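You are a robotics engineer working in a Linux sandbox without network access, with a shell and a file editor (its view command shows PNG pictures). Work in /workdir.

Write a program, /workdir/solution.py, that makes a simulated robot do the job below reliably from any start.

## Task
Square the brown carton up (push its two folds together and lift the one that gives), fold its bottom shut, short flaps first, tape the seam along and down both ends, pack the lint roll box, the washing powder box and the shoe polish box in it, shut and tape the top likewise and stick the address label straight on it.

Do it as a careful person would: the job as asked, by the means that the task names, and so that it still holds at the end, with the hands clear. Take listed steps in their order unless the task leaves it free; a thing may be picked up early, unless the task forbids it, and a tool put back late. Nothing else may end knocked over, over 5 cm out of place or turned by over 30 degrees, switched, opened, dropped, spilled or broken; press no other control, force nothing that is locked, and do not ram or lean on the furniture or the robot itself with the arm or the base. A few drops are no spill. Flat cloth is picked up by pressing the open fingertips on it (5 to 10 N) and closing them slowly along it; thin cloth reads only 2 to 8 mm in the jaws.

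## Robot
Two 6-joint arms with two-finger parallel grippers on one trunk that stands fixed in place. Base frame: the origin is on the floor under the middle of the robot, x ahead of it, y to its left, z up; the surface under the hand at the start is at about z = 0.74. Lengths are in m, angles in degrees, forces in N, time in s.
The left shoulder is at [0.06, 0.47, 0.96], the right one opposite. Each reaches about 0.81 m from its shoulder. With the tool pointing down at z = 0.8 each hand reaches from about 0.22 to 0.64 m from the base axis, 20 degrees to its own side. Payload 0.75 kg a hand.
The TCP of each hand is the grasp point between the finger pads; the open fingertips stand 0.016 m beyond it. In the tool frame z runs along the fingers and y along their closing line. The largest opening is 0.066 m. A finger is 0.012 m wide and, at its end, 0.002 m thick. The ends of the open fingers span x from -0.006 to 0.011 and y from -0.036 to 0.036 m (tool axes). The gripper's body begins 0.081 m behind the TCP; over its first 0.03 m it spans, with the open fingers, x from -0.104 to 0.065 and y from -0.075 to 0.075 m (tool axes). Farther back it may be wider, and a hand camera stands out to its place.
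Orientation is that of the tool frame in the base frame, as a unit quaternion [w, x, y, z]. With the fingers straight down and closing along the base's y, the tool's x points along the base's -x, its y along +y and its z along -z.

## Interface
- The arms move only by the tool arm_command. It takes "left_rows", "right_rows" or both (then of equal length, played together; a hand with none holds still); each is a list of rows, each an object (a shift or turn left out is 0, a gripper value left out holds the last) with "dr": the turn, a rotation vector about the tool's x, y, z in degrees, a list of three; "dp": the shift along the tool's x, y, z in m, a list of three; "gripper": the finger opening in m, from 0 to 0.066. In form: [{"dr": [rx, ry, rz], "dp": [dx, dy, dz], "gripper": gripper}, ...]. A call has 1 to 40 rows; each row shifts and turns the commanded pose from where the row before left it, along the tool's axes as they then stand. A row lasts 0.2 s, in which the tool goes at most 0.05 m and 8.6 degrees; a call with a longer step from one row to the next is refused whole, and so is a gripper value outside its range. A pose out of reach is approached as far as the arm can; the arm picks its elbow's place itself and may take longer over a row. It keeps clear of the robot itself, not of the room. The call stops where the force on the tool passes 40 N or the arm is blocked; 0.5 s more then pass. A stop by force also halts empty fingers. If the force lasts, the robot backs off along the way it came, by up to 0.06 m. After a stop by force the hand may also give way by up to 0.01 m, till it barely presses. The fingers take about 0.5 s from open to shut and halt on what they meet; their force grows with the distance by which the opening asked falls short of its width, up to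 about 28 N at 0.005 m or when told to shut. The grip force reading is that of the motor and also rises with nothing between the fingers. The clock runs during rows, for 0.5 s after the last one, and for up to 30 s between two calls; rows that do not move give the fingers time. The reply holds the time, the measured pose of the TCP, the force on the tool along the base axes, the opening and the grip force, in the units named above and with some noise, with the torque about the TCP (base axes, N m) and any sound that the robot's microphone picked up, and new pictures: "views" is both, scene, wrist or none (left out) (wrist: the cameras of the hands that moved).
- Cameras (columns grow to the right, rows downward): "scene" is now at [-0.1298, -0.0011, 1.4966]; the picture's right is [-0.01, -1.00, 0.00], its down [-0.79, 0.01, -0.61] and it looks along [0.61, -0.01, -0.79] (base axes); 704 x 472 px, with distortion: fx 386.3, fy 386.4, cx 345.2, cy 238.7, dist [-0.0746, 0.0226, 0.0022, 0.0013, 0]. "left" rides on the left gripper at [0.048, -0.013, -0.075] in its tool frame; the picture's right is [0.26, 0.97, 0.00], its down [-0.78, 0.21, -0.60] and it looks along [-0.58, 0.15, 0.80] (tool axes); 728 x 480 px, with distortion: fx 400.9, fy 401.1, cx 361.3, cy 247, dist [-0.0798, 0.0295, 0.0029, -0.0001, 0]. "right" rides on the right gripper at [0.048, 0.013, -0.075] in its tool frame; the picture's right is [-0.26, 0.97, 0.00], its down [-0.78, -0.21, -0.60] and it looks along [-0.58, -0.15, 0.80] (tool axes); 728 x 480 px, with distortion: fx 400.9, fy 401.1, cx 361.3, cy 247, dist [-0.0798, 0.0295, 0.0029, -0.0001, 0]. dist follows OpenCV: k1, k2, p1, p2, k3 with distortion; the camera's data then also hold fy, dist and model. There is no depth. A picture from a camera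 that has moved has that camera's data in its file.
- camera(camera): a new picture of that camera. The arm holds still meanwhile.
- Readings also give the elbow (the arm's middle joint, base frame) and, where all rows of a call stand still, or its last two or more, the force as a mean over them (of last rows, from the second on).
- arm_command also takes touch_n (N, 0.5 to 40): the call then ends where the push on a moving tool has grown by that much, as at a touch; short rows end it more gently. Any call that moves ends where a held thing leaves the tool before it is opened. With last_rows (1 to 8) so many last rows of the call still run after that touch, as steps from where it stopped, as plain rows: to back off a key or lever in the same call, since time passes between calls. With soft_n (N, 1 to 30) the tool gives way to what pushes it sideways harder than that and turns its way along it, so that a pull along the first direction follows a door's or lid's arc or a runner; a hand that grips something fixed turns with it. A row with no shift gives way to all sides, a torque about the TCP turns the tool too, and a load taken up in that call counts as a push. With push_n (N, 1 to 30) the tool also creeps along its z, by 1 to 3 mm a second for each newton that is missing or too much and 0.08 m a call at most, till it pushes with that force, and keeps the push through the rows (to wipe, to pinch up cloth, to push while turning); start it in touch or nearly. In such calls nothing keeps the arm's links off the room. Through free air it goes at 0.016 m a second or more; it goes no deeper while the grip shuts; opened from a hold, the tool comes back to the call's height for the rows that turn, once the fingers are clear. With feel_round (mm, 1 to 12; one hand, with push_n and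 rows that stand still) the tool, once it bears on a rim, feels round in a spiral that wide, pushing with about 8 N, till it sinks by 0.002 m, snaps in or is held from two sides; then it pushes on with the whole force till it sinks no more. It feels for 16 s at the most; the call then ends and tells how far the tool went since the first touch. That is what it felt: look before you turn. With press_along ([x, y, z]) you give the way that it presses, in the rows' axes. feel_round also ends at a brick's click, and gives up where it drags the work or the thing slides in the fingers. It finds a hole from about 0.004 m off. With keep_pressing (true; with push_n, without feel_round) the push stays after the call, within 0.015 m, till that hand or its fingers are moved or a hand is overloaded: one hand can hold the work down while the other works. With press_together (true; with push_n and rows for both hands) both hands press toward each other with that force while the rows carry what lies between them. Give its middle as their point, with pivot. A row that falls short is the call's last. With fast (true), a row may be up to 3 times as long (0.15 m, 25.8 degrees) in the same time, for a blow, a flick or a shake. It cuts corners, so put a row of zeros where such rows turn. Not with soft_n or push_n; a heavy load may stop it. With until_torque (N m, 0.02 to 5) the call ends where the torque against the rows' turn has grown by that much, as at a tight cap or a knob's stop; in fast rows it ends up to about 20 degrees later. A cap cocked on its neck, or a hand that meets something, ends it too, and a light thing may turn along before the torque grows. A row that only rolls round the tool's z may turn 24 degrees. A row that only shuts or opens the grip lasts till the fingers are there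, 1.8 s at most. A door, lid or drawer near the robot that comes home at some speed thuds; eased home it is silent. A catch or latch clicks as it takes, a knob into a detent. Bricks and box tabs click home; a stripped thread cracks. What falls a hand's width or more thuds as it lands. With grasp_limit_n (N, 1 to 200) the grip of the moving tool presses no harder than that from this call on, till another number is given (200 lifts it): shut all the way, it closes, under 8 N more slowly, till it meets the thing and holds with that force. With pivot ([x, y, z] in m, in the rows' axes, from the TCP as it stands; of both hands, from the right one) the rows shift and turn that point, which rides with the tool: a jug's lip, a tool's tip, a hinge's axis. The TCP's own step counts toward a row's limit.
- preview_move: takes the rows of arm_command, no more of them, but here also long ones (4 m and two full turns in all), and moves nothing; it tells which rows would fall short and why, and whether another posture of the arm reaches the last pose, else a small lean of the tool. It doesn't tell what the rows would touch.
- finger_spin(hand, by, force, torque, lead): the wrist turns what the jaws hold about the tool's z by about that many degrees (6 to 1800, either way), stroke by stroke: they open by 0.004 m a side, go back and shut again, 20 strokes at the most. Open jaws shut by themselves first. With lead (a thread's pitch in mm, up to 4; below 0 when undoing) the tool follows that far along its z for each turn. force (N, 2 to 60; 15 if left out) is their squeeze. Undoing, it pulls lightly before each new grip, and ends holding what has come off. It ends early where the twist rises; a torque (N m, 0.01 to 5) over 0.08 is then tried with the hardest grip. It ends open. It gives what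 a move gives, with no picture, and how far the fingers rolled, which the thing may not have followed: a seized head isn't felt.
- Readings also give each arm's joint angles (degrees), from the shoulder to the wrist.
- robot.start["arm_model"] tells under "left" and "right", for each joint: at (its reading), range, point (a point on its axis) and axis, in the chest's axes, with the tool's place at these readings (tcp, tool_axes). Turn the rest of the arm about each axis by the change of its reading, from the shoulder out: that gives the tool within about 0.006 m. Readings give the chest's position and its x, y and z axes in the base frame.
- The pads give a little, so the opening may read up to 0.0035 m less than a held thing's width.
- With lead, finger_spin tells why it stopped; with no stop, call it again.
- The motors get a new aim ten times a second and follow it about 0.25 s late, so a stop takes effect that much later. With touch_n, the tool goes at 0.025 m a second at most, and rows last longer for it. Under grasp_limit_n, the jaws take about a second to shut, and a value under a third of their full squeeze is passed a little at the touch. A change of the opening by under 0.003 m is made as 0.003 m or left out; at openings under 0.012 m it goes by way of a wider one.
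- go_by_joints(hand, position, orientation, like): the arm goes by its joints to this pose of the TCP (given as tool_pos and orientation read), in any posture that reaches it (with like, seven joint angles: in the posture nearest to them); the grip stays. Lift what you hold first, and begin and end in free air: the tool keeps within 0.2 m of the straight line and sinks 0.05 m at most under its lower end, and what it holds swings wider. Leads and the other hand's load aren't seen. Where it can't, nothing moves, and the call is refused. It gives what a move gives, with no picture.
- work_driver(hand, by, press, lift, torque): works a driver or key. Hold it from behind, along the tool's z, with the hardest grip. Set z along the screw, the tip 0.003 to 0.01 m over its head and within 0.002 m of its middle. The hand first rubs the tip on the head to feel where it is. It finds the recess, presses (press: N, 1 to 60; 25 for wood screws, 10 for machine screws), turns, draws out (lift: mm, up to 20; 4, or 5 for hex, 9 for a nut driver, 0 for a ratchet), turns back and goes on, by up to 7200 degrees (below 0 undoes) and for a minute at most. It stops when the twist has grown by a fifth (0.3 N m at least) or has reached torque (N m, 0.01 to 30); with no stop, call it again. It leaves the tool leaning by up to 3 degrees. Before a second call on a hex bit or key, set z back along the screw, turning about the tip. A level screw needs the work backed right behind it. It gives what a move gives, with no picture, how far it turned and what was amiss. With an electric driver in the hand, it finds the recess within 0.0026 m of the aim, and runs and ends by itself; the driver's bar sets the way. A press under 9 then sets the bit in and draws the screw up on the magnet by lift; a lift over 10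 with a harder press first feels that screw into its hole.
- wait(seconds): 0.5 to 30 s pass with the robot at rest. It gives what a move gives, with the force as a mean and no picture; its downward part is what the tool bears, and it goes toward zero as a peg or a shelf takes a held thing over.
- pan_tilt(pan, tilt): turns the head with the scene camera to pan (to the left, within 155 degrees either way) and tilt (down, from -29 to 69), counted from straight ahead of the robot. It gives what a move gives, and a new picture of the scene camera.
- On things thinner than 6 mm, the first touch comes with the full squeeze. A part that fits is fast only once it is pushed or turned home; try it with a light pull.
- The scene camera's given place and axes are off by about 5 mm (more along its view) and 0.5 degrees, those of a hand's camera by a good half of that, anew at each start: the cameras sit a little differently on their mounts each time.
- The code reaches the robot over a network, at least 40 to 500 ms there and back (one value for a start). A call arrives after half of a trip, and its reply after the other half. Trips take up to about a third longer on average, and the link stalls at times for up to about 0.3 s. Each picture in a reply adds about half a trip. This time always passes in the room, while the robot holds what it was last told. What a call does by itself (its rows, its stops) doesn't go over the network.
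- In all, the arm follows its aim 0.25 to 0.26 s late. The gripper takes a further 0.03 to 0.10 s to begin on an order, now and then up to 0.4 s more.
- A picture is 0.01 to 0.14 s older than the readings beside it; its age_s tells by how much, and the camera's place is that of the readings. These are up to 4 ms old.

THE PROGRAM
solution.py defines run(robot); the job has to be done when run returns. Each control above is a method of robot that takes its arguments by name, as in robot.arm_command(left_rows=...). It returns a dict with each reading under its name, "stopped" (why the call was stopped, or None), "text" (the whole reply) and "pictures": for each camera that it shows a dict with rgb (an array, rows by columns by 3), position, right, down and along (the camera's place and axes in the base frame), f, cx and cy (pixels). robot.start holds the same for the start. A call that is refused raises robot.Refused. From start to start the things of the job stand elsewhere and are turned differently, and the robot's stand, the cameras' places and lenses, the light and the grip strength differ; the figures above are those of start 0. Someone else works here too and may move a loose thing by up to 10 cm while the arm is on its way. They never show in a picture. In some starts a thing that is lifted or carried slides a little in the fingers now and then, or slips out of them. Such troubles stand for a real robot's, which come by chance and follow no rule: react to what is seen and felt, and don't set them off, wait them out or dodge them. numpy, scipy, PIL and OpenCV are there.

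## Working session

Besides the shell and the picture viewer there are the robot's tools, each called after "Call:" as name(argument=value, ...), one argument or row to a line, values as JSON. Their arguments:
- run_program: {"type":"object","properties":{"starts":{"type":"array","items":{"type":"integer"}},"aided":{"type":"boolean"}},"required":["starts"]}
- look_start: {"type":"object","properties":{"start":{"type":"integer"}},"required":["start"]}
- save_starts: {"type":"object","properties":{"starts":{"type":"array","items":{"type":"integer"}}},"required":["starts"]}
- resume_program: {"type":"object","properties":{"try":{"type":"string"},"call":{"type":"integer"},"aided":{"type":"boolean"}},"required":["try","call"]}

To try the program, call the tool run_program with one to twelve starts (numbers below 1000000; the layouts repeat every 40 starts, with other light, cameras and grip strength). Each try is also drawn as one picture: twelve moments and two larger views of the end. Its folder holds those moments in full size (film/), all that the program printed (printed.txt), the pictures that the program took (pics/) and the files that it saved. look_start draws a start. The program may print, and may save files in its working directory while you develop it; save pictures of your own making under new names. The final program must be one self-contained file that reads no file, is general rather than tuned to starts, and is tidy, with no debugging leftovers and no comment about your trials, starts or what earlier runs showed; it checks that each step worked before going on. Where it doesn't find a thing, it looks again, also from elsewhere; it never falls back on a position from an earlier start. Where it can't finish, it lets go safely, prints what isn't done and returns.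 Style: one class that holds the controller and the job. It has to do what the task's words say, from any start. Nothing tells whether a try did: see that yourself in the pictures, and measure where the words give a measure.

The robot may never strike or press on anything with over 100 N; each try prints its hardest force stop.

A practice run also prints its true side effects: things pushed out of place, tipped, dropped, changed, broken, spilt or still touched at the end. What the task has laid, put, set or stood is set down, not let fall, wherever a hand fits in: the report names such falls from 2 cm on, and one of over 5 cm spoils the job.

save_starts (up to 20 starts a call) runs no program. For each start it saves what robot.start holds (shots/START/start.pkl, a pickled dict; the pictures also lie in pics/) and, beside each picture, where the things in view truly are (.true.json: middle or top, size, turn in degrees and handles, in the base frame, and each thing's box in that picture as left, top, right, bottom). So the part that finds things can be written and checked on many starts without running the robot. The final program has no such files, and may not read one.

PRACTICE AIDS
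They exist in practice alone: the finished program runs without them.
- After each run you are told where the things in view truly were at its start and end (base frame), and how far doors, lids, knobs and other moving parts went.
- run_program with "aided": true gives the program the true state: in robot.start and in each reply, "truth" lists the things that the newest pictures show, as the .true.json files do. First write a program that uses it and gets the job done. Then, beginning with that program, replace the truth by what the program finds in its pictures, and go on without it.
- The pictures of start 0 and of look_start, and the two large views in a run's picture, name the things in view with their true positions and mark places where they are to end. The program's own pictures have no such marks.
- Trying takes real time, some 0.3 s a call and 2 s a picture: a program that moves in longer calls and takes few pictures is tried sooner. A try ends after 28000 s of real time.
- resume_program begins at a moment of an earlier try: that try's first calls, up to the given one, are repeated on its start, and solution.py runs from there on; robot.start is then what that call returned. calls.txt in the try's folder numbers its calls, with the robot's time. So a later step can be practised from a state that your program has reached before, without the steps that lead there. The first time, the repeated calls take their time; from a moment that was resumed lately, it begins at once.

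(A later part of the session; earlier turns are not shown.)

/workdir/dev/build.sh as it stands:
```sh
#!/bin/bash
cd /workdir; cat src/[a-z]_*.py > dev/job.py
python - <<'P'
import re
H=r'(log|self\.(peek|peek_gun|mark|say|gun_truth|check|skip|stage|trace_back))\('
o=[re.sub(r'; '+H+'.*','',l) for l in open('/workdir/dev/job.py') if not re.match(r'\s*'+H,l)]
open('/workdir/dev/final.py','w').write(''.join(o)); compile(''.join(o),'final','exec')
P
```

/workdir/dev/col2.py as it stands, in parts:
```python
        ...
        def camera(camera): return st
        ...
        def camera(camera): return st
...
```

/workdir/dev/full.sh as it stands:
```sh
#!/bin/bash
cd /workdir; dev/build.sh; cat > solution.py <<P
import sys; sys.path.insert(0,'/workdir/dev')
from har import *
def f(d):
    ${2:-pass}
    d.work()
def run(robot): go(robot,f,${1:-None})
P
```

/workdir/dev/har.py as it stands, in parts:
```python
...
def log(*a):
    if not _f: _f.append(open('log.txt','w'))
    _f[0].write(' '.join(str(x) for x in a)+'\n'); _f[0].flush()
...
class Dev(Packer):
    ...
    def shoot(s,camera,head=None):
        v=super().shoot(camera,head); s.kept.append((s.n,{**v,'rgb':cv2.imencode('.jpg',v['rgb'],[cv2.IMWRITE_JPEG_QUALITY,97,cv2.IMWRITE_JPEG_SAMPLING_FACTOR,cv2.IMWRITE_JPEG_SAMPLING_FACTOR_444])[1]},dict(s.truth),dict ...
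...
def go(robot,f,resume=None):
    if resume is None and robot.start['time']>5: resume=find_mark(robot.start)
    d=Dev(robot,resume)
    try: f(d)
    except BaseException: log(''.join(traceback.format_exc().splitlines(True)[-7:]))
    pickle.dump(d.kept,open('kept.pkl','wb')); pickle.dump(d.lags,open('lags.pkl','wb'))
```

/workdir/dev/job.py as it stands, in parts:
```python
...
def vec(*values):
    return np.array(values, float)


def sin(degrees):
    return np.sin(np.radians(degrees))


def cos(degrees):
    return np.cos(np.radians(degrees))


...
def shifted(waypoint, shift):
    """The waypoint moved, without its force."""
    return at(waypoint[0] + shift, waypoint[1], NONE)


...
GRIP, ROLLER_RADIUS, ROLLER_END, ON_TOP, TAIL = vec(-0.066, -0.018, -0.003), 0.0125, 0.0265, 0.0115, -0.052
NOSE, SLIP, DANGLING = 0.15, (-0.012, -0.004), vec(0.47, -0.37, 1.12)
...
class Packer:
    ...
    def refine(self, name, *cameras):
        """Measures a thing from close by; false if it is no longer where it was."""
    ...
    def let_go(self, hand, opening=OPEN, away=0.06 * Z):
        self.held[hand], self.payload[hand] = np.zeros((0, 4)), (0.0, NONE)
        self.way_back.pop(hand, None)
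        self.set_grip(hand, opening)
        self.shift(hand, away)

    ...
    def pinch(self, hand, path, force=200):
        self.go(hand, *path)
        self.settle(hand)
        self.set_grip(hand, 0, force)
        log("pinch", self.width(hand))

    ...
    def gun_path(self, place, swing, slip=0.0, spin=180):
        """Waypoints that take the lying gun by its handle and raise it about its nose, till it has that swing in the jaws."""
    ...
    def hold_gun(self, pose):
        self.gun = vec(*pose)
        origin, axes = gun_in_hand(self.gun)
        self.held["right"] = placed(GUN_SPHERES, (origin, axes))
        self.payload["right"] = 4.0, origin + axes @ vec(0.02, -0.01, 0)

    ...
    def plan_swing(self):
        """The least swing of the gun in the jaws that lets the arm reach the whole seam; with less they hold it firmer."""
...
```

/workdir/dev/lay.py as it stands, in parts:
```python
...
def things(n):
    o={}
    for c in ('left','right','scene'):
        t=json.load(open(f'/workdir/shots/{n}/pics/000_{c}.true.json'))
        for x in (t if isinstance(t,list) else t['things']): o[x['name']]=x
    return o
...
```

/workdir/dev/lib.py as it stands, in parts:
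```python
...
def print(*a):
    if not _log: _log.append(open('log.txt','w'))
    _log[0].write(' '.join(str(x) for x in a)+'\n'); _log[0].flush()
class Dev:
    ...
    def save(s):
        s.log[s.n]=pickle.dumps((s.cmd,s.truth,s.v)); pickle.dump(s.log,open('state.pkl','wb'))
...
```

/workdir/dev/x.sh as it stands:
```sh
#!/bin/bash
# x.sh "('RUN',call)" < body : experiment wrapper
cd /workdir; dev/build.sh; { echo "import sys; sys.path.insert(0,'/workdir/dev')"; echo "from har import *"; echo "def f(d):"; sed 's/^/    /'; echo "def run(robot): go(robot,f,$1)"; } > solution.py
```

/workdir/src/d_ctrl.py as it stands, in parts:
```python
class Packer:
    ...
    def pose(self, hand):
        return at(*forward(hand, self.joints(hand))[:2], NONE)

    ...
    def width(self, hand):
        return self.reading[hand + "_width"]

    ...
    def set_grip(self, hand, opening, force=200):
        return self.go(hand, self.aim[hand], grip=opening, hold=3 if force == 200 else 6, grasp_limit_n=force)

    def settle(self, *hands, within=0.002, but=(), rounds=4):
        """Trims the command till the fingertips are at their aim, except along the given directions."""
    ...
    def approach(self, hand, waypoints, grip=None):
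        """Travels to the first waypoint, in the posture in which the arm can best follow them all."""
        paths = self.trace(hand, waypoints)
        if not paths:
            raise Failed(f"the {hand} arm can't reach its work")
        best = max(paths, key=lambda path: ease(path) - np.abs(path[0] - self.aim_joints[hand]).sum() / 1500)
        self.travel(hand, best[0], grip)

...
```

View /workdir/runs/187_start200/film.png

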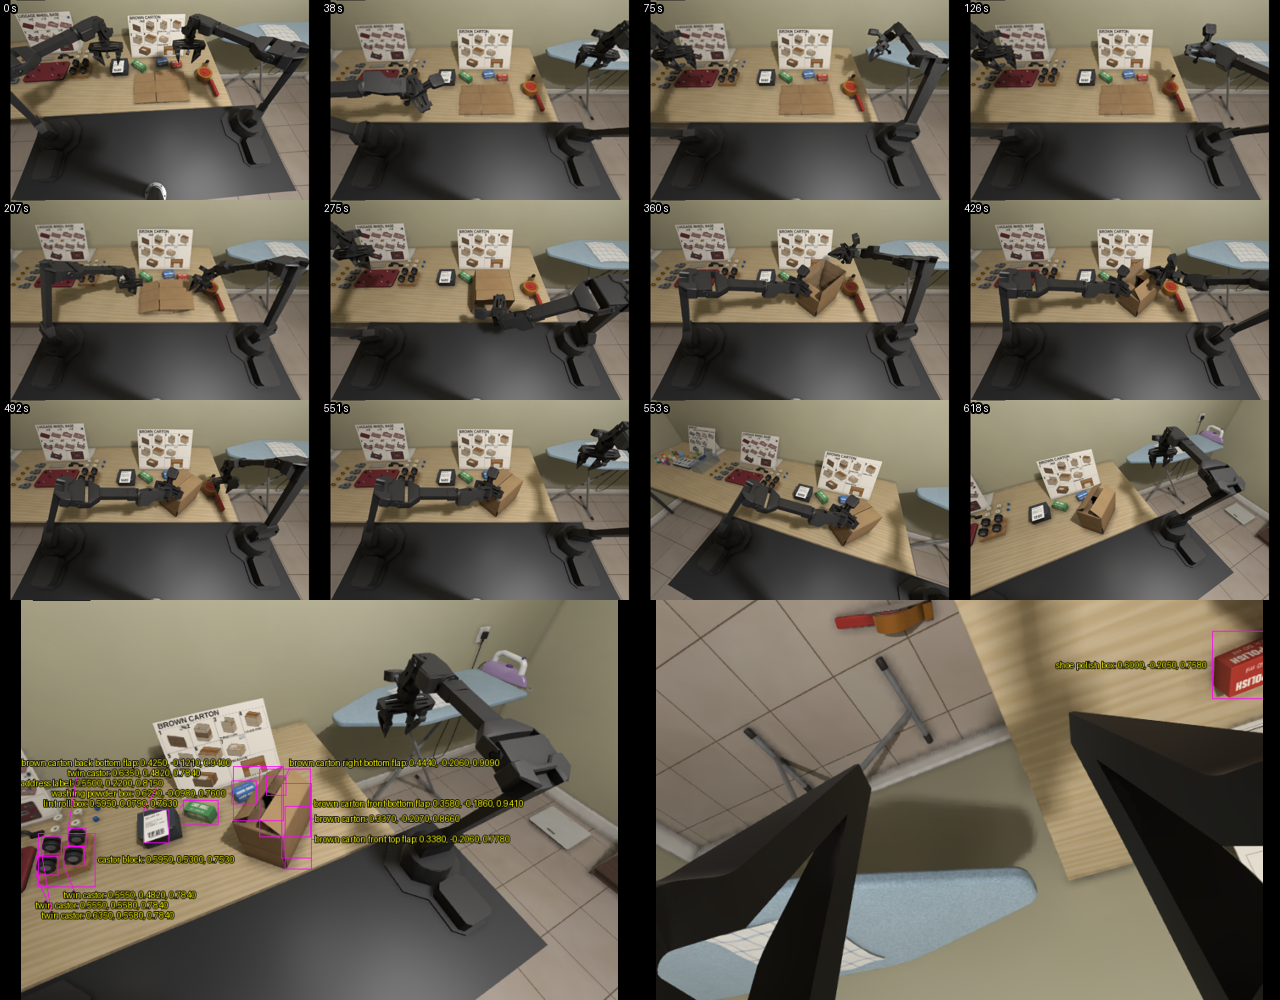

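```bash
cd /workdir; ls runs/187_start200/pics/*.png | sed 's/.*\///' | tail -32 | tr '\n' ' '; sed -n 225,302p runs/187_start200/calls.txt | tr '\n' ';'
```

```text
102_right.png 105_scene.png 113_scene.png 114_left.png 115_right.png 134_scene.png 141_scene.png 155_scene.png 161_scene.png 170_scene.png 176_scene.png 189_scene.png 194_scene.png 206_scene.png 217_scene.png 234_scene.png 241_scene.png 250_scene.png 264_scene.png 278_right.png 279_scene.png 288_scene.png 289_scene.png 306_scene.png 307_scene.png 308_scene.png 309_scene.png 310_scene.png 314_right.png 319_right.png 325_right.png 330_right.png 225 461.5 s arm_command;226 462.6 s go_by_joints;227 464.6 s go_by_joints;228 467.7 s arm_command;229 468.6 s go_by_joints;230 468.7 s camera;231 469.8 s arm_command;232 470.9 s arm_command;233 471.9 s arm_command;234 476.4 s arm_command;235 478.1 s arm_command;236 480.4 s arm_command;237 482.2 s arm_command;238 483.9 s go_by_joints;239 485.4 s go_by_joints;240 487.1 s go_by_joints;241 488.7 s go_by_joints;242 490.3 s go_by_joints;243 491.2 s go_by_joints;244 491.3 s camera;245 491.6 s camera;246 493.5 s arm_command;247 494.6 s arm_command;248 497.7 s arm_command;249 501.4 s arm_command;250 502.9 s arm_command;251 504.0 s arm_command;252 509.9 s arm_command;253 510.8 s go_by_joints;254 510.9 s camera;255 511.3 s camera;256 519.1 s arm_command;257 519.9 s go_by_joints;258 521.0 s arm_command;259 522.1 s arm_command;260 525.1 s arm_command;261 530.0 s arm_command;262 531.5 s arm_command;263 533.6 s arm_command;264 535.0 s arm_command;265 535.8 s go_by_joints;266 541.3 s arm_command;267 542.8 s arm_command;268 544.0 s arm_command;269 550.0 s arm_command;270 550.9 s go_by_joints;271 551.0 s camera;272 551.4 s camera;273 551.8 s camera;274 553.4 s pan_tilt;275 555.3 s pan_tilt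;276 557.2 s arm_command;277 563.2 s arm_command;278 564.1 s go_by_joints;279 564.3 s camera;280 570.4 s arm_command;281 571.2 s go_by_joints;282 578.1 s arm_command;283 579.0 s go_by_joints;284 579.1 s camera;285 585.2 s arm_command;286 586.0 s go_by_joints;287 589.8 s arm_command;288 590.7 s go_by_joints;289 590.8 s camera;290 593.5 s arm_command;291 594.4 s go_by_joints;292 599.6 s arm_command;293 600.5 s go_by_joints;294 600.6 s camera;295 605.8 s arm_command;296 606.7 s go_by_joints;297 609.4 s arm_command;298 610.4 s arm_command;299 611.9 s arm_command;300 617.0 s arm_command;301 617.9 s go_by_joints;
```

```bash
cd /workdir && cat > dev/mos.py <<'E'
import sys
from PIL import Image
run=sys.argv[1]; fs=sys.argv[2:]
ims=[Image.open(f'/workdir/runs/{run}/pics/{f}.png').convert('RGB') for f in fs]
W=728;H=480
m=Image.new('RGB',(2*W,(len(ims)+1)//2*H))
for i,im in enumerate(ims): m.paste(im,((i%2)*W,(i//2)*H))
m.save('/workdir/tmp/m.png')
E
python dev/mos.py 187_start200 278_right 279_scene 289_scene 306_scene
```

```text
(no output)
```

View /workdir/tmp/m.png

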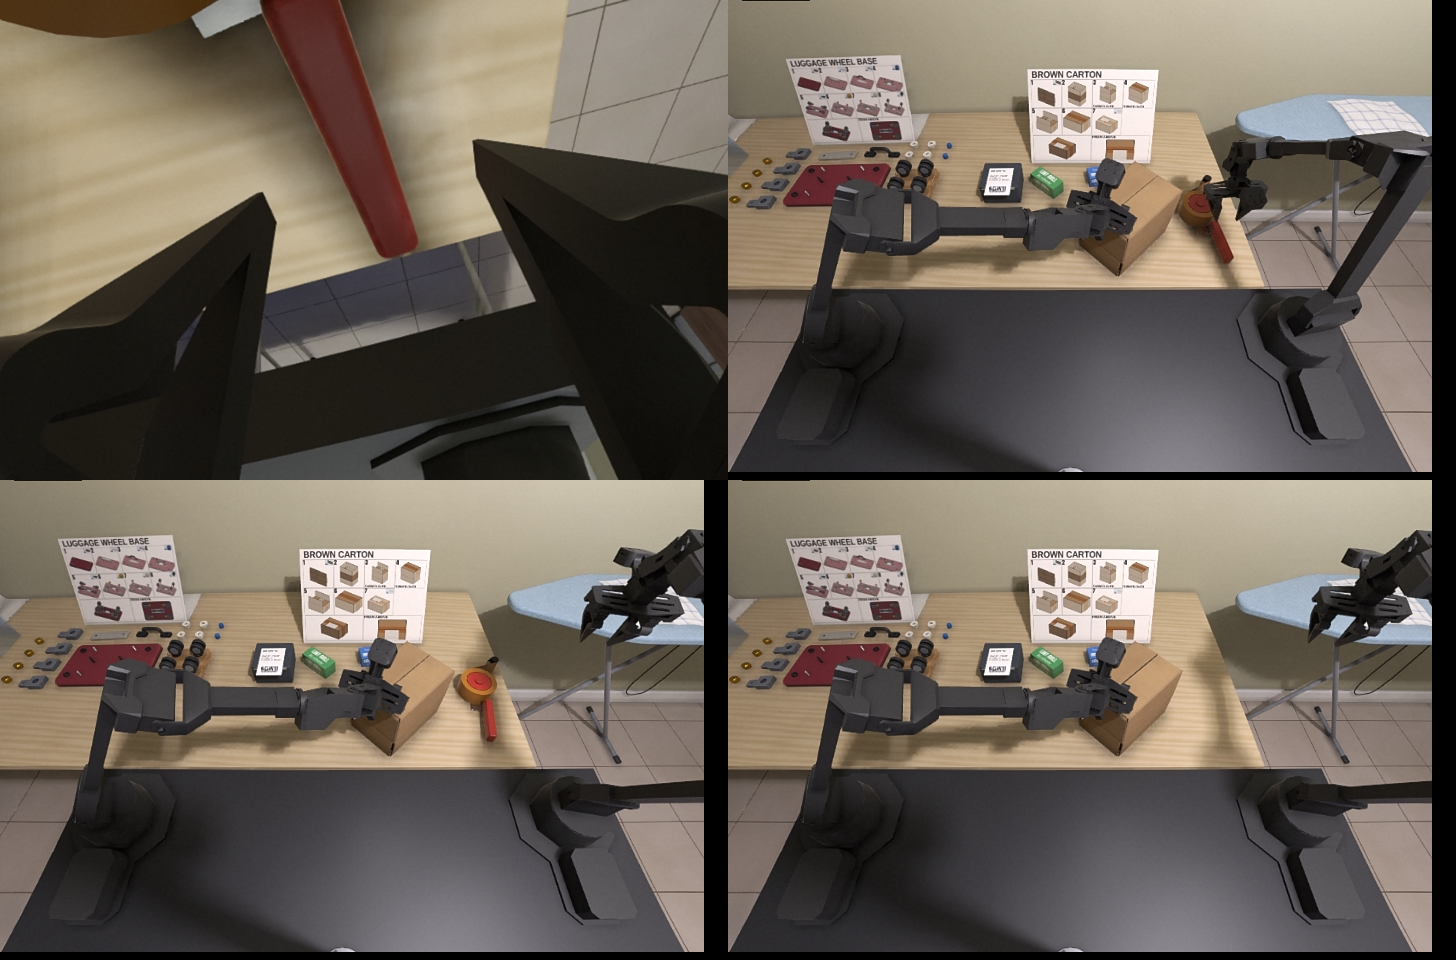

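```bash
cd /workdir && grep -l "GUN DROPPED" runs/*/log.txt | while read f; do echo "== $f"; grep -B3 "GUN DROPPED" $f | cut -c1-170; done | tail -70; dev/build.sh; cat > solution.py <<'E'
def run(robot):
    s=robot.start
    print({k:s[k] for k in s if k.startswith('right')})
    for c in ('right','scene'):
        r=robot.camera(camera=c)
        print([t for t in r.get('truth',[]) if 'gun' in t['name']])
E
```

```text
== runs/152_start52/log.txt
#294 r [0.162 0.078 1.022] e[8 1 5] F[-10  18  -5] w0.024 q[101  49  49 -74  99  24] heard: rip
#295 r [0.163 0.079 0.997] e[ 7  0 -4] F[-6  5 -1] w0.024 q[101  49  52 -74  97  28] heard: rip
#297 r [ 0.548 -0.264  1.155] e[0 4 3] F[-7 -2 -8] w0.022 q[ 13  12  64  27  71 -36] heard: snap
GUN DROPPED ['heard: snap']
== runs/170_start43/log.txt
#821 r [0.194 0.076 0.91 ] e[ 7 -1 -1] F[-5 -1 -1] w0.023 q[ 97  63  44 -74 101  30] heard: rip
#822 r [0.231 0.046 0.98 ] e[-2 -1  8] F[-1 11 -5] w0.023 q[ 89  32  69 -50  78  44] heard: snap, rip
#823 r [ 0.552 -0.31   1.081] e[-3  2  5] F[-7  0 -6] w0.022 q[  9   9  81  27  60 -41] heard: snap
GUN DROPPED ['heard: snap, rip', 'heard: snap', 'heard: thud']
== runs/182_start71/log.txt
#302 r [0.157 0.094 1.032] e[-4  1  0] F[-4  7 -2] w0.024 q[101  49  45 -74  97  24] heard: rip
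#303 r [0.157 0.093 1.002] e[-4  1 -4] F[-3  3 -1] w0.024 q[101  50  49 -74  95  29] heard: rip
#305 r [ 0.542 -0.247  1.168] e[-2  0  3] F[-7 -2 -8] w0.022 q[ 15  10  66  28  68 -34] heard: snap
GUN DROPPED ['heard: snap', 'heard: thud']
== runs/184_start73/log.txt
least swing 34
refine gun [ 0.416 -0.301  4.692] [ 0.002 -0.002  0.2  ] 0.47626140926665866
pinch 0.0218
GUN DROPPED []
```

Call:
resume_program(
  try="187_start200",
  call=265,
  aided=true,
)

```text
start 200: the program ran to its end; ended at 536 s after 2 calls; force stops 0; side effects: post carton back bottom is still touched; post carton front bottom is still touched; post gun is still touched; picture: runs/188_start200/film.png
truly, at the start (base frame, m): brown carton middle [0.405, 0.005, 0.742], turned -90.0 degrees; lint roll box middle [0.595, 0.079, 0.763], turned 138.0 degrees; brown carton inside top [0.36, 0.005, 0.818], turned -90.0 degrees; washing powder box middle [0.629, -0.098, 0.76], turned 10.0 degrees; shoe polish box middle [0.6, -0.205, 0.758], turned -177.0 degrees; address label middle [0.55, 0.22, 0.815], turned -90.0 degrees; brown carton back wall middle [0.405, -0.145, 0.751], turned to 178.0 degrees (shut 90.0, open 0.0); brown carton back bottom flap middle [0.316, -0.145, 0.751], turned to 0.0 degrees (shut 90.0, open 0.0); brown carton back top flap middle [0.494, -0.145, 0.751], turned to 0.0 degrees (shut 90.0, open 0.0); brown carton left wall middle [0.405, 0.04, 0.748], turned to 2.0 degrees (shut 90.0, open 0.0); brown carton left bottom flap middle [0.32, 0.04, 0.748], turned to 0.0 degrees (shut 90.0, open 0.0); label feeder middle [0.576, 0.22, 0.777], turned -90.0 degrees; brown carton left top flap middle [0.49, 0.04, 0.748], turned to 0.0 degrees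 (shut 90.0, open 0.0); red tape gun middle [0.444, -0.403, 0.769], turned 5.0 degrees; brown carton front bottom flap middle [0.316, 0.005, 0.742], turned to 0.0 degrees (shut 90.0, open 0.0); brown carton front top flap middle [0.494, 0.005, 0.742], turned to 0.0 degrees (shut 90.0, open 0.0)
truly, at the end (base frame, m): brown carton middle [0.337, -0.208, 0.866], turned -45.0 degrees; lint roll box middle [0.595, 0.079, 0.763], turned 138.0 degrees; brown carton inside top [0.391, -0.153, 0.911], turned -45.0 degrees; washing powder box middle [0.629, -0.098, 0.76], turned 10.0 degrees; shoe polish box middle [0.6, -0.205, 0.758], turned -177.0 degrees; address label middle [0.55, 0.22, 0.815], turned -90.0 degrees; brown carton left bottom flap middle [0.339, -0.102, 0.913], turned to 89.6 degrees (shut 90.0, open 0.0); brown carton back bottom flap middle [0.42, -0.127, 0.919], turned to 87.9 degrees (shut 90.0, open 0.0); brown carton left wall middle [0.313, -0.075, 0.866], turned to 89.3 degrees (shut 90.0, open 0.0); brown carton front bottom flap middle [0.364, -0.181, 0.918], turned to 88.7 degrees (shut 90.0, open 0.0); brown carton back wall middle [0.447, -0.1, 0.866], turned to 90.7 degrees (shut 90.0, open 0.0); red tape gun middle [0.526, -0.389, 0.997], turned 169.0 degrees; brown carton right bottom flap middle [0.444, -0.206, 0.909], turned to 96.9 degrees (shut 90.0, open 0.0); brown carton left top flap middle [0.313, -0.075, 0.782], turned to 0.0 degrees (shut 90.0, open 0.0); brown carton back top flap middle [0.447, -0.1, 0.778], turned to -0.4 degrees (shut 90.0, open 0.0); brown carton front top flap middle [0.338, -0.207, 0.778], turned to 2.3 degrees (shut 90.0, open 0.0)
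truly, parts that move: brown carton back wall turns from 90 (shut) to 0 (open) degrees: 178 at the start, 45 to 178 on the way, 90.7 at the end; brown carton back bottom flap turns from 90 (shut) to 0 (open) degrees: 0 at the start, -8 to 90.3 on the way, 87.9 at the end; brown carton back top flap turns from 90 (shut) to 0 (open) degrees: 0 at the start, -0.4 to 4.1 on the way, -0.4 at the end; brown carton left wall turns from 90 (shut) to 0 (open) degrees: 2 at the start, 2 to 135 on the way, 89.3 at the end; brown carton left bottom flap turns from 90 (shut) to 0 (open) degrees: 0 at the start, -12.9 to 101.6 on the way, 89.6 at the end; brown carton left top flap turns from 90 (shut) to 0 (open) degrees: 0 at the start, 0 to 0 on the way, 0 at the end; brown carton front bottom flap turns from 90 (shut) to 0 (open) degrees: 0 at the start, 0 to 90.9 on the way, 88.7 at the end; brown carton front top flap turns from 90 (shut) to 0 (open) degrees: 0 at the start, -1.9 to 2.6 on the way, 2.3 at the end
{'right_tool_pos': [0.5066, -0.3991, 1.1076], 'right_orientation': [0.04, 0.975, -0.105, 0.192], 'right_force': [-6.2, -1.9, -7.4], 'right_moment': [0.0, -0.08, 0.03], 'right_width': 0.0217, 'right_finger_force': 19.8, 'right_joint angles': [14.3, 5.5, 0.0, 77.0, -12.2, 78.4, -153.0], 'right_elbow': [0.1449, -0.448, 1.253]}
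[{'name': 'red tape gun', 'centre': [0.526, -0.389, 0.997], 'size': [0.307, 0.125, 0.058], 'yaw': 169.0, 'tilt': 94, 'foot_top_z': [0.842, 1.152], 'handles': [[0.528, -0.407, 1.09]]}]
[{'name': 'red tape gun', 'centre': [0.526, -0.389, 0.997], 'size': [0.307, 0.125, 0.058], 'yaw': 169.0, 'tilt': 94, 'foot_top_z': [0.842, 1.152], 'handles': [[0.528, -0.407, 1.09]]}]
```

```bash
cd /workdir && ls runs/188_start200/pics/*.png | tail -3; python dev/mos.py 188_start200 $(ls runs/188_start200/pics/*.png | tail -2 | sed 's/.*\///; s/.png//'); grep -B8 "GUN DROPPED" runs/182_start71/log.txt runs/170_start43/log.txt | cut -c1-150 | tail -3; for r in 152_start52 170_start43 182_start71; do n=$(grep -o "mark [0-9]* DROPPED" runs/$r/log.txt | cut -d' ' -f2); echo $r $n; sed -n "$((n-4)),$((n+1))p" runs/$r/calls.txt | tr '\n' ';'; echo; done
```

```text
runs/188_start200/pics/309_right.png
runs/188_start200/pics/310_scene.png
runs/170_start43/log.txt-#822 r [0.231 0.046 0.98 ] e[-2 -1  8] F[-1 11 -5] w0.023 q[ 89  32  69 -50  78  44] heard: snap, rip
runs/170_start43/log.txt-#823 r [ 0.552 -0.31   1.081] e[-3  2  5] F[-7  0 -6] w0.022 q[  9   9  81  27  60 -41] heard: snap
runs/170_start43/log.txt:GUN DROPPED ['heard: snap, rip', 'heard: snap', 'heard: thud']
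152_start52 302
298 644.1 s arm_command;299 648.5 s arm_command;300 653.2 s arm_command;301 654.3 s go_by_joints;302 658.2 s arm_command;303 659.9 s arm_command;
170_start43 826
822 1516.1 s arm_command;823 1522.8 s arm_command;824 1525.5 s arm_command;825 1528.4 s arm_command;826 1535.8 s arm_command;827 1537.4 s arm_command;
182_start71 310
306 588.6 s arm_command;307 592.4 s arm_command;308 597.2 s arm_command;309 598.1 s go_by_joints;310 599.9 s arm_command;311 601.5 s arm_command;
```

View /workdir/tmp/m.png

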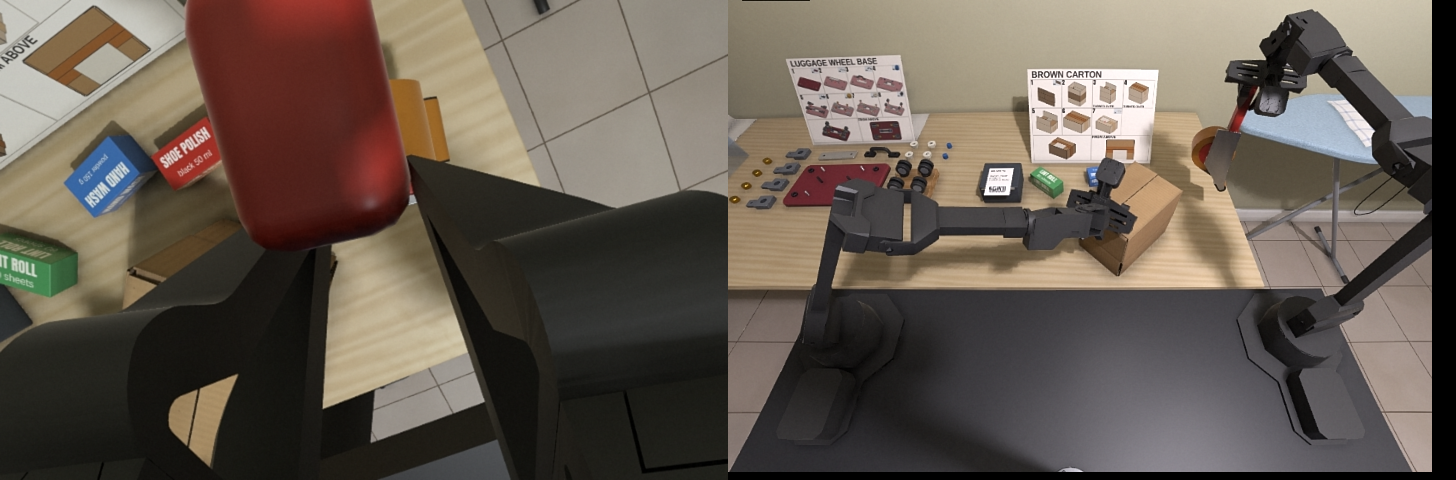

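```bash
cd /workdir; n=$(grep -o "mark [0-9]* DROPPED" runs/184_start73/log.txt | cut -d' ' -f2); sed -n "$((n-3)),$((n+1))p" runs/184_start73/calls.txt | tr '\n' ';'; for d in runs/1[78][0-9]_*; do [ -f $d/log.txt ] && echo "$d $(grep -A1 '^gun \[' $d/log.txt | grep -o 'sw.*grip \[[^]]*\]\|N[0-9][0-9]' | tr '\n' ' ' | tr -s ' ')"; done | cut -c6-200; dev/full.sh None "d.spy=0; d.until=4"
```

```text
306 574.8 s arm_command;307 575.8 s arm_command;308 579.2 s arm_command;309 581.6 s arm_command;310 583.0 s arm_command;170_start43 sw 34.9 play -0.3 grip [-0.011 0.002 -0.004] N33 sw 35.1 play -0.3 grip [-0.009 0.002 -0.004] N33 
170_start55 sw 35.0 play 0.6 grip [-0.004 -0. 0.001] N32 
170_start56 sw 32.6 play -0.5 grip [-0.009 0.001 0.005] N28 sw 32.7 play -0.6 grip [-0.006 0.001 0.006] N28 
170_start61 sw 34.5 play -0.8 grip [-0.009 0.003 -0.003] N27 sw 35.0 play -0.3 grip [-0.009 0.004 -0.003] N26 
170_start67 sw 30.9 play 0.5 grip [-0.01 0.001 0.005] N27 sw 33.1 play -0.1 grip [-0.014 0.001 0.003] N26 
170_start68 sw 32.2 play -0.1 grip [-0.003 -0.002 -0.008] N25 sw 31.9 play -0.4 grip [-0.003 -0.002 -0.007] N24 
171_start68 
172_start55 sw 34.2 play 0.7 grip [-0.005 -0. 0.002] N32 
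173_start55 
174_start57 sw 32.3 play -1.2 grip [-0.005 -0.002 -0.004] N23 sw 32.3 play -1.1 grip [-0.004 -0.002 -0.003] N23 
174_start58 sw 30.8 play -0.3 grip [-0.011 -0. -0.004] N32 sw 32.1 play 0.2 grip [-0.01 -0.001 -0.005] N32 
174_start59 sw 36.1 play -0.2 grip [-0.014 0.002 -0.009] N27 sw 34.4 play -0.2 grip [-0.012 0.001 -0.007] N27 sw 35.9 play -0.3 grip [-0.011 0.002 -0.009] N27 sw 35.7 play -0.4 grip [-0.013 0.002
174_start62 sw 34.6 play -0.1 grip [-0.009 0.003 -0.012] N32 sw 34.4 play -0.1 grip [-0.009 0.003 -0.012] N32 
174_start63 sw 30.1 play -0.6 grip [-0.009 0.009 -0. ] N32 sw 30.9 play -0.8 grip [-0.008 0.009 -0.002] N33 
174_start79 sw 33.5 play 0.3 grip [-0.007 -0. -0.006] N28 
175_start59 
176_start59 
177_start119 sw 33.3 play 0.4 grip [-0.009 -0.001 -0.005] N32 sw 33.7 play 0.3 grip [-0.008 -0.001 -0.005] N33 
177_start65 sw 31.9 play -0.3 grip [-0.007 -0.001 0.002] N32 sw 32.7 play -0.7 grip [-0.007 -0. 0. ] N33 
177_start66 sw 29.3 play -0.1 grip [-0.014 0.004 -0.004] N26 sw 29.5 play -0.5 grip [-0.005 0.005 0.019] N26 
177_start69 sw 31.1 play 0.2 grip [-0.01 0.002 -0.003] N32 sw 33.6 play 0.1 grip [-0.006 0.002 -0.006] N32 
177_start70 sw 35.0 play 0.4 grip [-0.011 0.002 -0.004] N31 sw 34.7 play 0.5 grip [-0.01 0.002 -0.003] N31 
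177_start71 sw 33.3 play -0.2 grip [-0.009 0.003 -0.005] N23 sw 31.6 play 0.3 grip [-0.009 0.003 -0.003] N23 sw 33.0 play -0.0 grip [-0.01 0.003 -0.003] N22 
178_start71 
179_start71 
180_start71 sw 35.9 play 0.6 grip [-0.014 0.003 -0.008] N23 
181_start71 sw 36.7 play 0.8 grip [-0.013 0.003 -0.008] N22 
182_start71 sw 33.0 play -0.0 grip [-0.01 0.003 -0.004] N23 
182_start73 
182_start74 sw 35.0 play -0.2 grip [-0.012 0.003 -0.015] N32 sw 34.9 play -0.5 grip [-0.013 0.003 -0.015] N32 
182_start75 sw 31.0 play -0.4 grip [-0.003 -0.001 -0.002] N33 sw 32.9 play -0.1 grip [-0.003 -0.001 -0.004] N33 
182_start77 sw 34.0 play -0.5 grip [-0.002 0.001 -0.016] N33 sw 34.5 play -0.9 grip [-0.003 0.001 -0.015] N32 
182_start78 sw 32.8 play -0.5 grip [-0.007 0.005 0.006] N33 sw 32.1 play -0.5 grip [-0.007 0.005 0.006] N33 
183_start71 sw 29.7 play 0.0 grip [-0.011 0.003 0. ] N23 
184_start103 sw 31.8 play -0.8 grip [-0.008 0.009 -0.001] N20 sw 31.8 play -0.8 grip [-0.01 0.008 -0.003] N20 
184_start108 sw 32.2 play -0.6 grip [-0.004 -0.002 -0.009] N32 sw 29.1 play -0.1 grip [-0.006 -0.002 -0.005] N32 
184_start111 sw 33.1 play 0.2 grip [-0.008 0.003 -0.004] N25 sw 31.5 play -0.2 grip [-0.008 0.003 -0.002] N25 
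184_start73 sw 32.7 play -0.3 grip [-0.005 0.001 -0.004] N29 sw 32.3 play 0.0 grip [-0.006 0.001 -0.004] N29 sw 33.2 play -0.4 grip [-0.006 0.001 -0.004] N29 
184_start99 sw 35.7 play -0.3 grip [-0.011 0.001 -0.009] N29 sw 35.4 play -0.1 grip [-0.01 0.002 -0.008] N29 
185_start99 
186_start73 
```

Call:
run_program(
  starts=[200],
  aided=true,
)

```text
start 200: the program ran to its end; ended at 491 s after 239 calls; force stops 0; side effects: none; picture: runs/189_start200/film.png
truly, at the start (base frame, m): brown carton middle [0.405, 0.005, 0.742], turned -90.0 degrees; lint roll box middle [0.595, 0.079, 0.763], turned 138.0 degrees; brown carton inside top [0.36, 0.005, 0.818], turned -90.0 degrees; washing powder box middle [0.629, -0.098, 0.76], turned 10.0 degrees; shoe polish box middle [0.6, -0.205, 0.758], turned -177.0 degrees; address label middle [0.55, 0.22, 0.815], turned -90.0 degrees; brown carton back wall middle [0.405, -0.145, 0.751], turned to 178.0 degrees (shut 90.0, open 0.0); brown carton back bottom flap middle [0.316, -0.145, 0.751], turned to 0.0 degrees (shut 90.0, open 0.0); brown carton back top flap middle [0.494, -0.145, 0.751], turned to 0.0 degrees (shut 90.0, open 0.0); brown carton left wall middle [0.405, 0.04, 0.748], turned to 2.0 degrees (shut 90.0, open 0.0); brown carton left bottom flap middle [0.32, 0.04, 0.748], turned to 0.0 degrees (shut 90.0, open 0.0); label feeder middle [0.576, 0.22, 0.777], turned -90.0 degrees; brown carton left top flap middle [0.49, 0.04, 0.748], turned to 0.0 degrees (shut 90.0, open 0.0); red tape gun middle [0.444, -0.403, 0.769], turned 5.0 degrees; brown carton front bottom flap middle [0.316, 0.005, 0.742], turned to 0.0 degrees (shut 90.0, open 0.0); brown carton front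 top flap middle [0.494, 0.005, 0.742], turned to 0.0 degrees (shut 90.0, open 0.0)
truly, at the end (base frame, m): brown carton middle [0.397, -0.024, 0.866], turned -84.0 degrees; lint roll box middle [0.597, 0.079, 0.763], turned 138.0 degrees; washing powder box middle [0.629, -0.098, 0.76], turned 10.0 degrees; shoe polish box middle [0.6, -0.205, 0.758], turned -177.0 degrees; address label middle [0.55, 0.22, 0.815], turned -90.0 degrees; twin castor middle [0.555, 0.482, 0.784], turned -90.0 degrees; twin castor middle [0.555, 0.558, 0.784], turned -90.0 degrees; red tape gun middle [0.444, -0.403, 0.769], turned 5.0 degrees; twin castor middle [0.635, 0.482, 0.784], turned -90.0 degrees; twin castor middle [0.635, 0.558, 0.784], turned -90.0 degrees; castor block middle [0.595, 0.53, 0.753], turned -90.0 degrees
truly, parts that move: brown carton back wall turns from 90 (shut) to 0 (open) degrees: 178 at the start, 45 to 178 on the way, 90.2 at the end; brown carton back bottom flap turns from 90 (shut) to 0 (open) degrees: 0 at the start, -8.2 to 90.3 on the way, 41.2 at the end; brown carton back top flap turns from 90 (shut) to 0 (open) degrees: 0 at the start, -1.1 to 2.2 on the way, 1.5 at the end; brown carton left wall turns from 90 (shut) to 0 (open) degrees: 2 at the start, 2 to 135 on the way, 89.8 at the end; brown carton left bottom flap turns from 90 (shut) to 0 (open) degrees: 0 at the start, -11.9 to 100.6 on the way, 87.2 at the end; brown carton left top flap turns from 90 (shut) to 0 (open) degrees: 0 at the start, 0 to 0 on the way, 0 at the end; brown carton front bottom flap turns from 90 (shut) to 0 (open) degrees: 0 at the start, 0 to 90.7 on the way, 51.8 at the end; brown carton front top flap turns from 90 (shut) to 0 (open) degrees: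 0 at the start, -0.7 to 2.6 on the way, 0 at the end
```

```bash
cd /workdir; tail -32 runs/189_start200/log.txt | cut -c1-230; ls runs/189_start200/pics/*.png | tail -8 | sed 's/.*\///' | tr '\n' ' '
```

```text
pinch 0.0186
carton [  0.343  -0.075  95.787 -22.364   0.      0.      0.      0.   ] 0.36238446110964406
#145 T carton:[0.267, -0.052, 0.866] y-85 t90 lw=71
== mark 145 STAGE3 t=298
stayed [  0.343  -0.075  95.205 -22.114   0.      0.      0.      0.   ] 0.35168811762726065
#151 T KB=-8 carton:[0.267, -0.052, 0.866] y-85 t90 lw=71
pinch 0.0026
pinch 0.0032
== mark 160 carried t=327
stayed [  0.398  -0.141 136.097   1.433   0.      0.      0.      0.   ] 0.23455469524775524
#165 T KB=-8 carton:[0.344, -0.198, 0.868] y-44 t90 lw=92
stayed [  0.394  -0.142 137.305   0.178  27.      0.      0.      0.   ] 0.24531385248904972
#170 T KB=-8 carton:[0.342, -0.199, 0.867] y-44 t90 lB=26 lw=91
press [0.589 0.153 0.546]
stayed [  0.396  -0.145 137.019   0.373 100.      0.      0.      0.   ] 0.25833169713557297
#181 T KB=-8 carton:[0.343, -0.202, 0.866] y-43 t90 lB=98 lw=90
stayed [  0.393  -0.142 136.616  -1.337 100.     42.      0.      0.   ] 0.2787631026985196
#192 T KB=-8 carton:[0.339, -0.198, 0.866] y-43 t90 lB=99 lw=88 rB=45
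press [-3.457  6.302  6.983]
== mark 199 far t=412
stayed [  0.398  -0.149 137.738  -2.509 100.     98.      0.      0.   ] 0.2754928674479991
#205 T KB=-8 carton:[0.344, -0.205, 0.866] y-42 t90 lB=100 lw=88 rB=98
stayed [  0.398  -0.149 137.646  -2.774 100.     98.     42.      0.   ] 0.24590945793709665
#210 T KB=-8 carton:[0.343, -0.206, 0.866] y-42 t90 fB=46 fT=2 lB=101 lw=88 rB=98
press [-0.591 -1.368 -1.933]
== mark 213 right t=442
stayed [  0.399  -0.148 137.546  -2.414 100.     98.     90.      0.   ] 0.2867681554371432
#218 T KB=-8 KT=2 carton:[0.345, -0.204, 0.866] y-42 t90 fB=90 lB=90 lw=88 rB=98
stayed [  0.399  -0.148 137.546  -2.414 100.     98.     90.     42.   ] 0.3120623994260044
#229 T KB=41 KT=2 carton:[0.345, -0.203, 0.866] y-42 t90 fB=90 lB=90 lw=88 rB=98
press [ 0.805  1.339 -0.725]
== mark 233 STAGE4 t=478
195_scene.png 200_scene.png 212_scene.png 224_scene.png 238_scene.png 243_scene.png 251_scene.png 262_scene.png 
```

View /workdir/runs/189_start200/film.png

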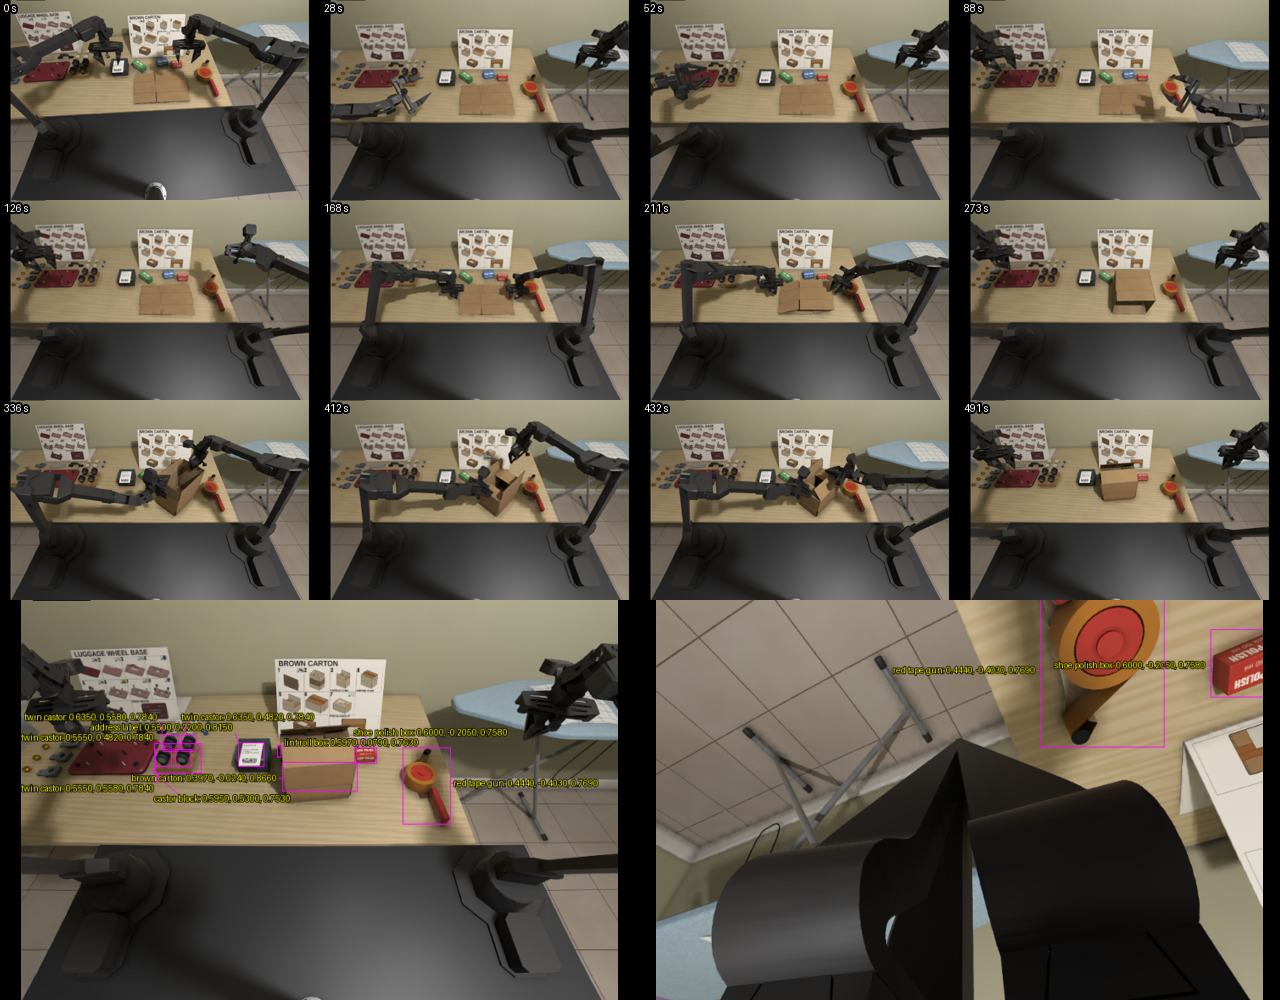

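```bash
cd /workdir && cat >> dev/har.py <<'E'
def tip_in_gun(d,tag=''):
    """where the fingertip (tool z=.011) is in the gun's axes, from the handle's centre"""
    d.shoot('scene'); g=d.truth['red tape gun']; p,R,_=d.pose('right'); c,h=np.array(g['centre']),np.array(g['handles'][0])
    v=R.T@(c-h); sw=np.degrees(np.arctan2(v[0],v[2])); o=R.T@(h-p); ax=vec(sin(sw),0,cos(sw)); az=vec(cos(sw),0,-sin(sw)); t=vec(.0025,0,.011)-o
    log(f"#{d.n} {tag} sw {sw:.0f} tip {t@ax*1000:.0f},{t@az*1000:.0f} foot {g['foot_top_z'][0]:.3f} c {c} yaw {g['yaw']} tilt {g['tilt']} w{d.width('right')} N{d.reading['right_finger_force']:.0f} F{np.round(d.reading['right_force'])} e{((d.aim['right'][0]-p)*1000).round()}")
E
dev/x.sh "('189_start200',233)" <<'E'
d.spy=0
sw=d.plan_swing()
for z,force in ((0.004,15),(0.009,15),(0.004,200),(-0.003,15)):
    job.GRIP[2]=z; log('---',z,force)
    d.approach('right',d.gun_path(d.things['gun'],sw),0.055)
    d.refine('gun','right','scene')
    path=d.gun_path(d.things['gun'],sw)
    d.go('right',shifted(path[1],0.04*Z)); d.settle('right'); d.pinch('right',path[1:2],force); d.hold_gun((sw+3,0,0,*SLIP)); tip_in_gun(d,'pinch')
    for w in path[2:-1]:
        d.go('right',w,step=0.015); tip_in_gun(d,'up')
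    d.set_grip('right',0); d.go('right',path[-1]); tip_in_gun(d,'lifted')
    for w in path[-2:0:-2]:
        d.go('right',*([path[[i for i,x in enumerate(path) if x is w][0]+1]] if w is not path[-2] else []),w,step=0.012); tip_in_gun(d,'down')
    d.gun=None; d.let_go('right',0.055,0.09*Z)
E
```

```text
(no output)
```

Call:
resume_program(
  try="189_start200",
  call=233,
  aided=true,
)

```text
start 200: the program ran to its end; ended at 612 s after 114 calls; force stops 0; side effects: post carton back bottom is still touched; post carton front bottom is still touched; picture: runs/190_start200/film.png
truly, at the start (base frame, m): brown carton middle [0.405, 0.005, 0.742], turned -90.0 degrees; lint roll box middle [0.595, 0.079, 0.763], turned 138.0 degrees; brown carton inside top [0.36, 0.005, 0.818], turned -90.0 degrees; washing powder box middle [0.629, -0.098, 0.76], turned 10.0 degrees; shoe polish box middle [0.6, -0.205, 0.758], turned -177.0 degrees; address label middle [0.55, 0.22, 0.815], turned -90.0 degrees; brown carton back wall middle [0.405, -0.145, 0.751], turned to 178.0 degrees (shut 90.0, open 0.0); brown carton back bottom flap middle [0.316, -0.145, 0.751], turned to 0.0 degrees (shut 90.0, open 0.0); brown carton back top flap middle [0.494, -0.145, 0.751], turned to 0.0 degrees (shut 90.0, open 0.0); brown carton left wall middle [0.405, 0.04, 0.748], turned to 2.0 degrees (shut 90.0, open 0.0); brown carton left bottom flap middle [0.32, 0.04, 0.748], turned to 0.0 degrees (shut 90.0, open 0.0); label feeder middle [0.576, 0.22, 0.777], turned -90.0 degrees; brown carton left top flap middle [0.49, 0.04, 0.748], turned to 0.0 degrees (shut 90.0, open 0.0); red tape gun middle [0.444, -0.403, 0.769], turned 5.0 degrees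; brown carton front bottom flap middle [0.316, 0.005, 0.742], turned to 0.0 degrees (shut 90.0, open 0.0); brown carton front top flap middle [0.494, 0.005, 0.742], turned to 0.0 degrees (shut 90.0, open 0.0)
truly, at the end (base frame, m): brown carton middle [0.344, -0.205, 0.866], turned -42.0 degrees; lint roll box middle [0.595, 0.079, 0.763], turned 138.0 degrees; brown carton inside top [0.395, -0.149, 0.911], turned -42.0 degrees; washing powder box middle [0.629, -0.098, 0.76], turned 10.0 degrees; address label middle [0.55, 0.22, 0.815], turned -90.0 degrees; brown carton left bottom flap middle [0.342, -0.101, 0.913], turned to 90.0 degrees (shut 90.0, open 0.0); brown carton left wall middle [0.315, -0.074, 0.866], turned to 88.3 degrees (shut 90.0, open 0.0); brown carton front bottom flap middle [0.369, -0.177, 0.917], turned to 90.3 degrees (shut 90.0, open 0.0); brown carton back bottom flap middle [0.425, -0.123, 0.917], turned to 90.3 degrees (shut 90.0, open 0.0); brown carton back wall middle [0.45, -0.095, 0.866], turned to 91.7 degrees (shut 90.0, open 0.0); red tape gun middle [0.464, -0.432, 0.769], turned -7.0 degrees; brown carton left top flap middle [0.315, -0.074, 0.782], turned to 0.0 degrees (shut 90.0, open 0.0); brown carton front top flap middle [0.344, -0.205, 0.778], turned to 1.5 degrees (shut 90.0, open 0.0); brown carton back top flap middle [0.451, -0.095, 0.778], turned to -0.1 degrees (shut 90.0, open 0.0); label feeder middle [0.576, 0.22, 0.777], turned -90.0 degrees
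truly, parts that move: brown carton back wall turns from 90 (shut) to 0 (open) degrees: 178 at the start, 45 to 178 on the way, 91.7 at the end; brown carton back bottom flap turns from 90 (shut) to 0 (open) degrees: 0 at the start, -8.2 to 90.3 on the way, 90.3 at the end; brown carton back top flap turns from 90 (shut) to 0 (open) degrees: 0 at the start, -1.1 to 2.2 on the way, -0.1 at the end; brown carton left wall turns from 90 (shut) to 0 (open) degrees: 2 at the start, 2 to 135 on the way, 88.3 at the end; brown carton left bottom flap turns from 90 (shut) to 0 (open) degrees: 0 at the start, -11.9 to 100.6 on the way, 90 at the end; brown carton left top flap turns from 90 (shut) to 0 (open) degrees: 0 at the start, 0 to 0 on the way, 0 at the end; brown carton front bottom flap turns from 90 (shut) to 0 (open) degrees: 0 at the start, 0 to 90.7 on the way, 90.3 at the end; brown carton front top flap turns from 90 (shut) to 0 (open) degrees: 0 at the start, -0.7 to 2.6 on the way, 1.5 at the end
```

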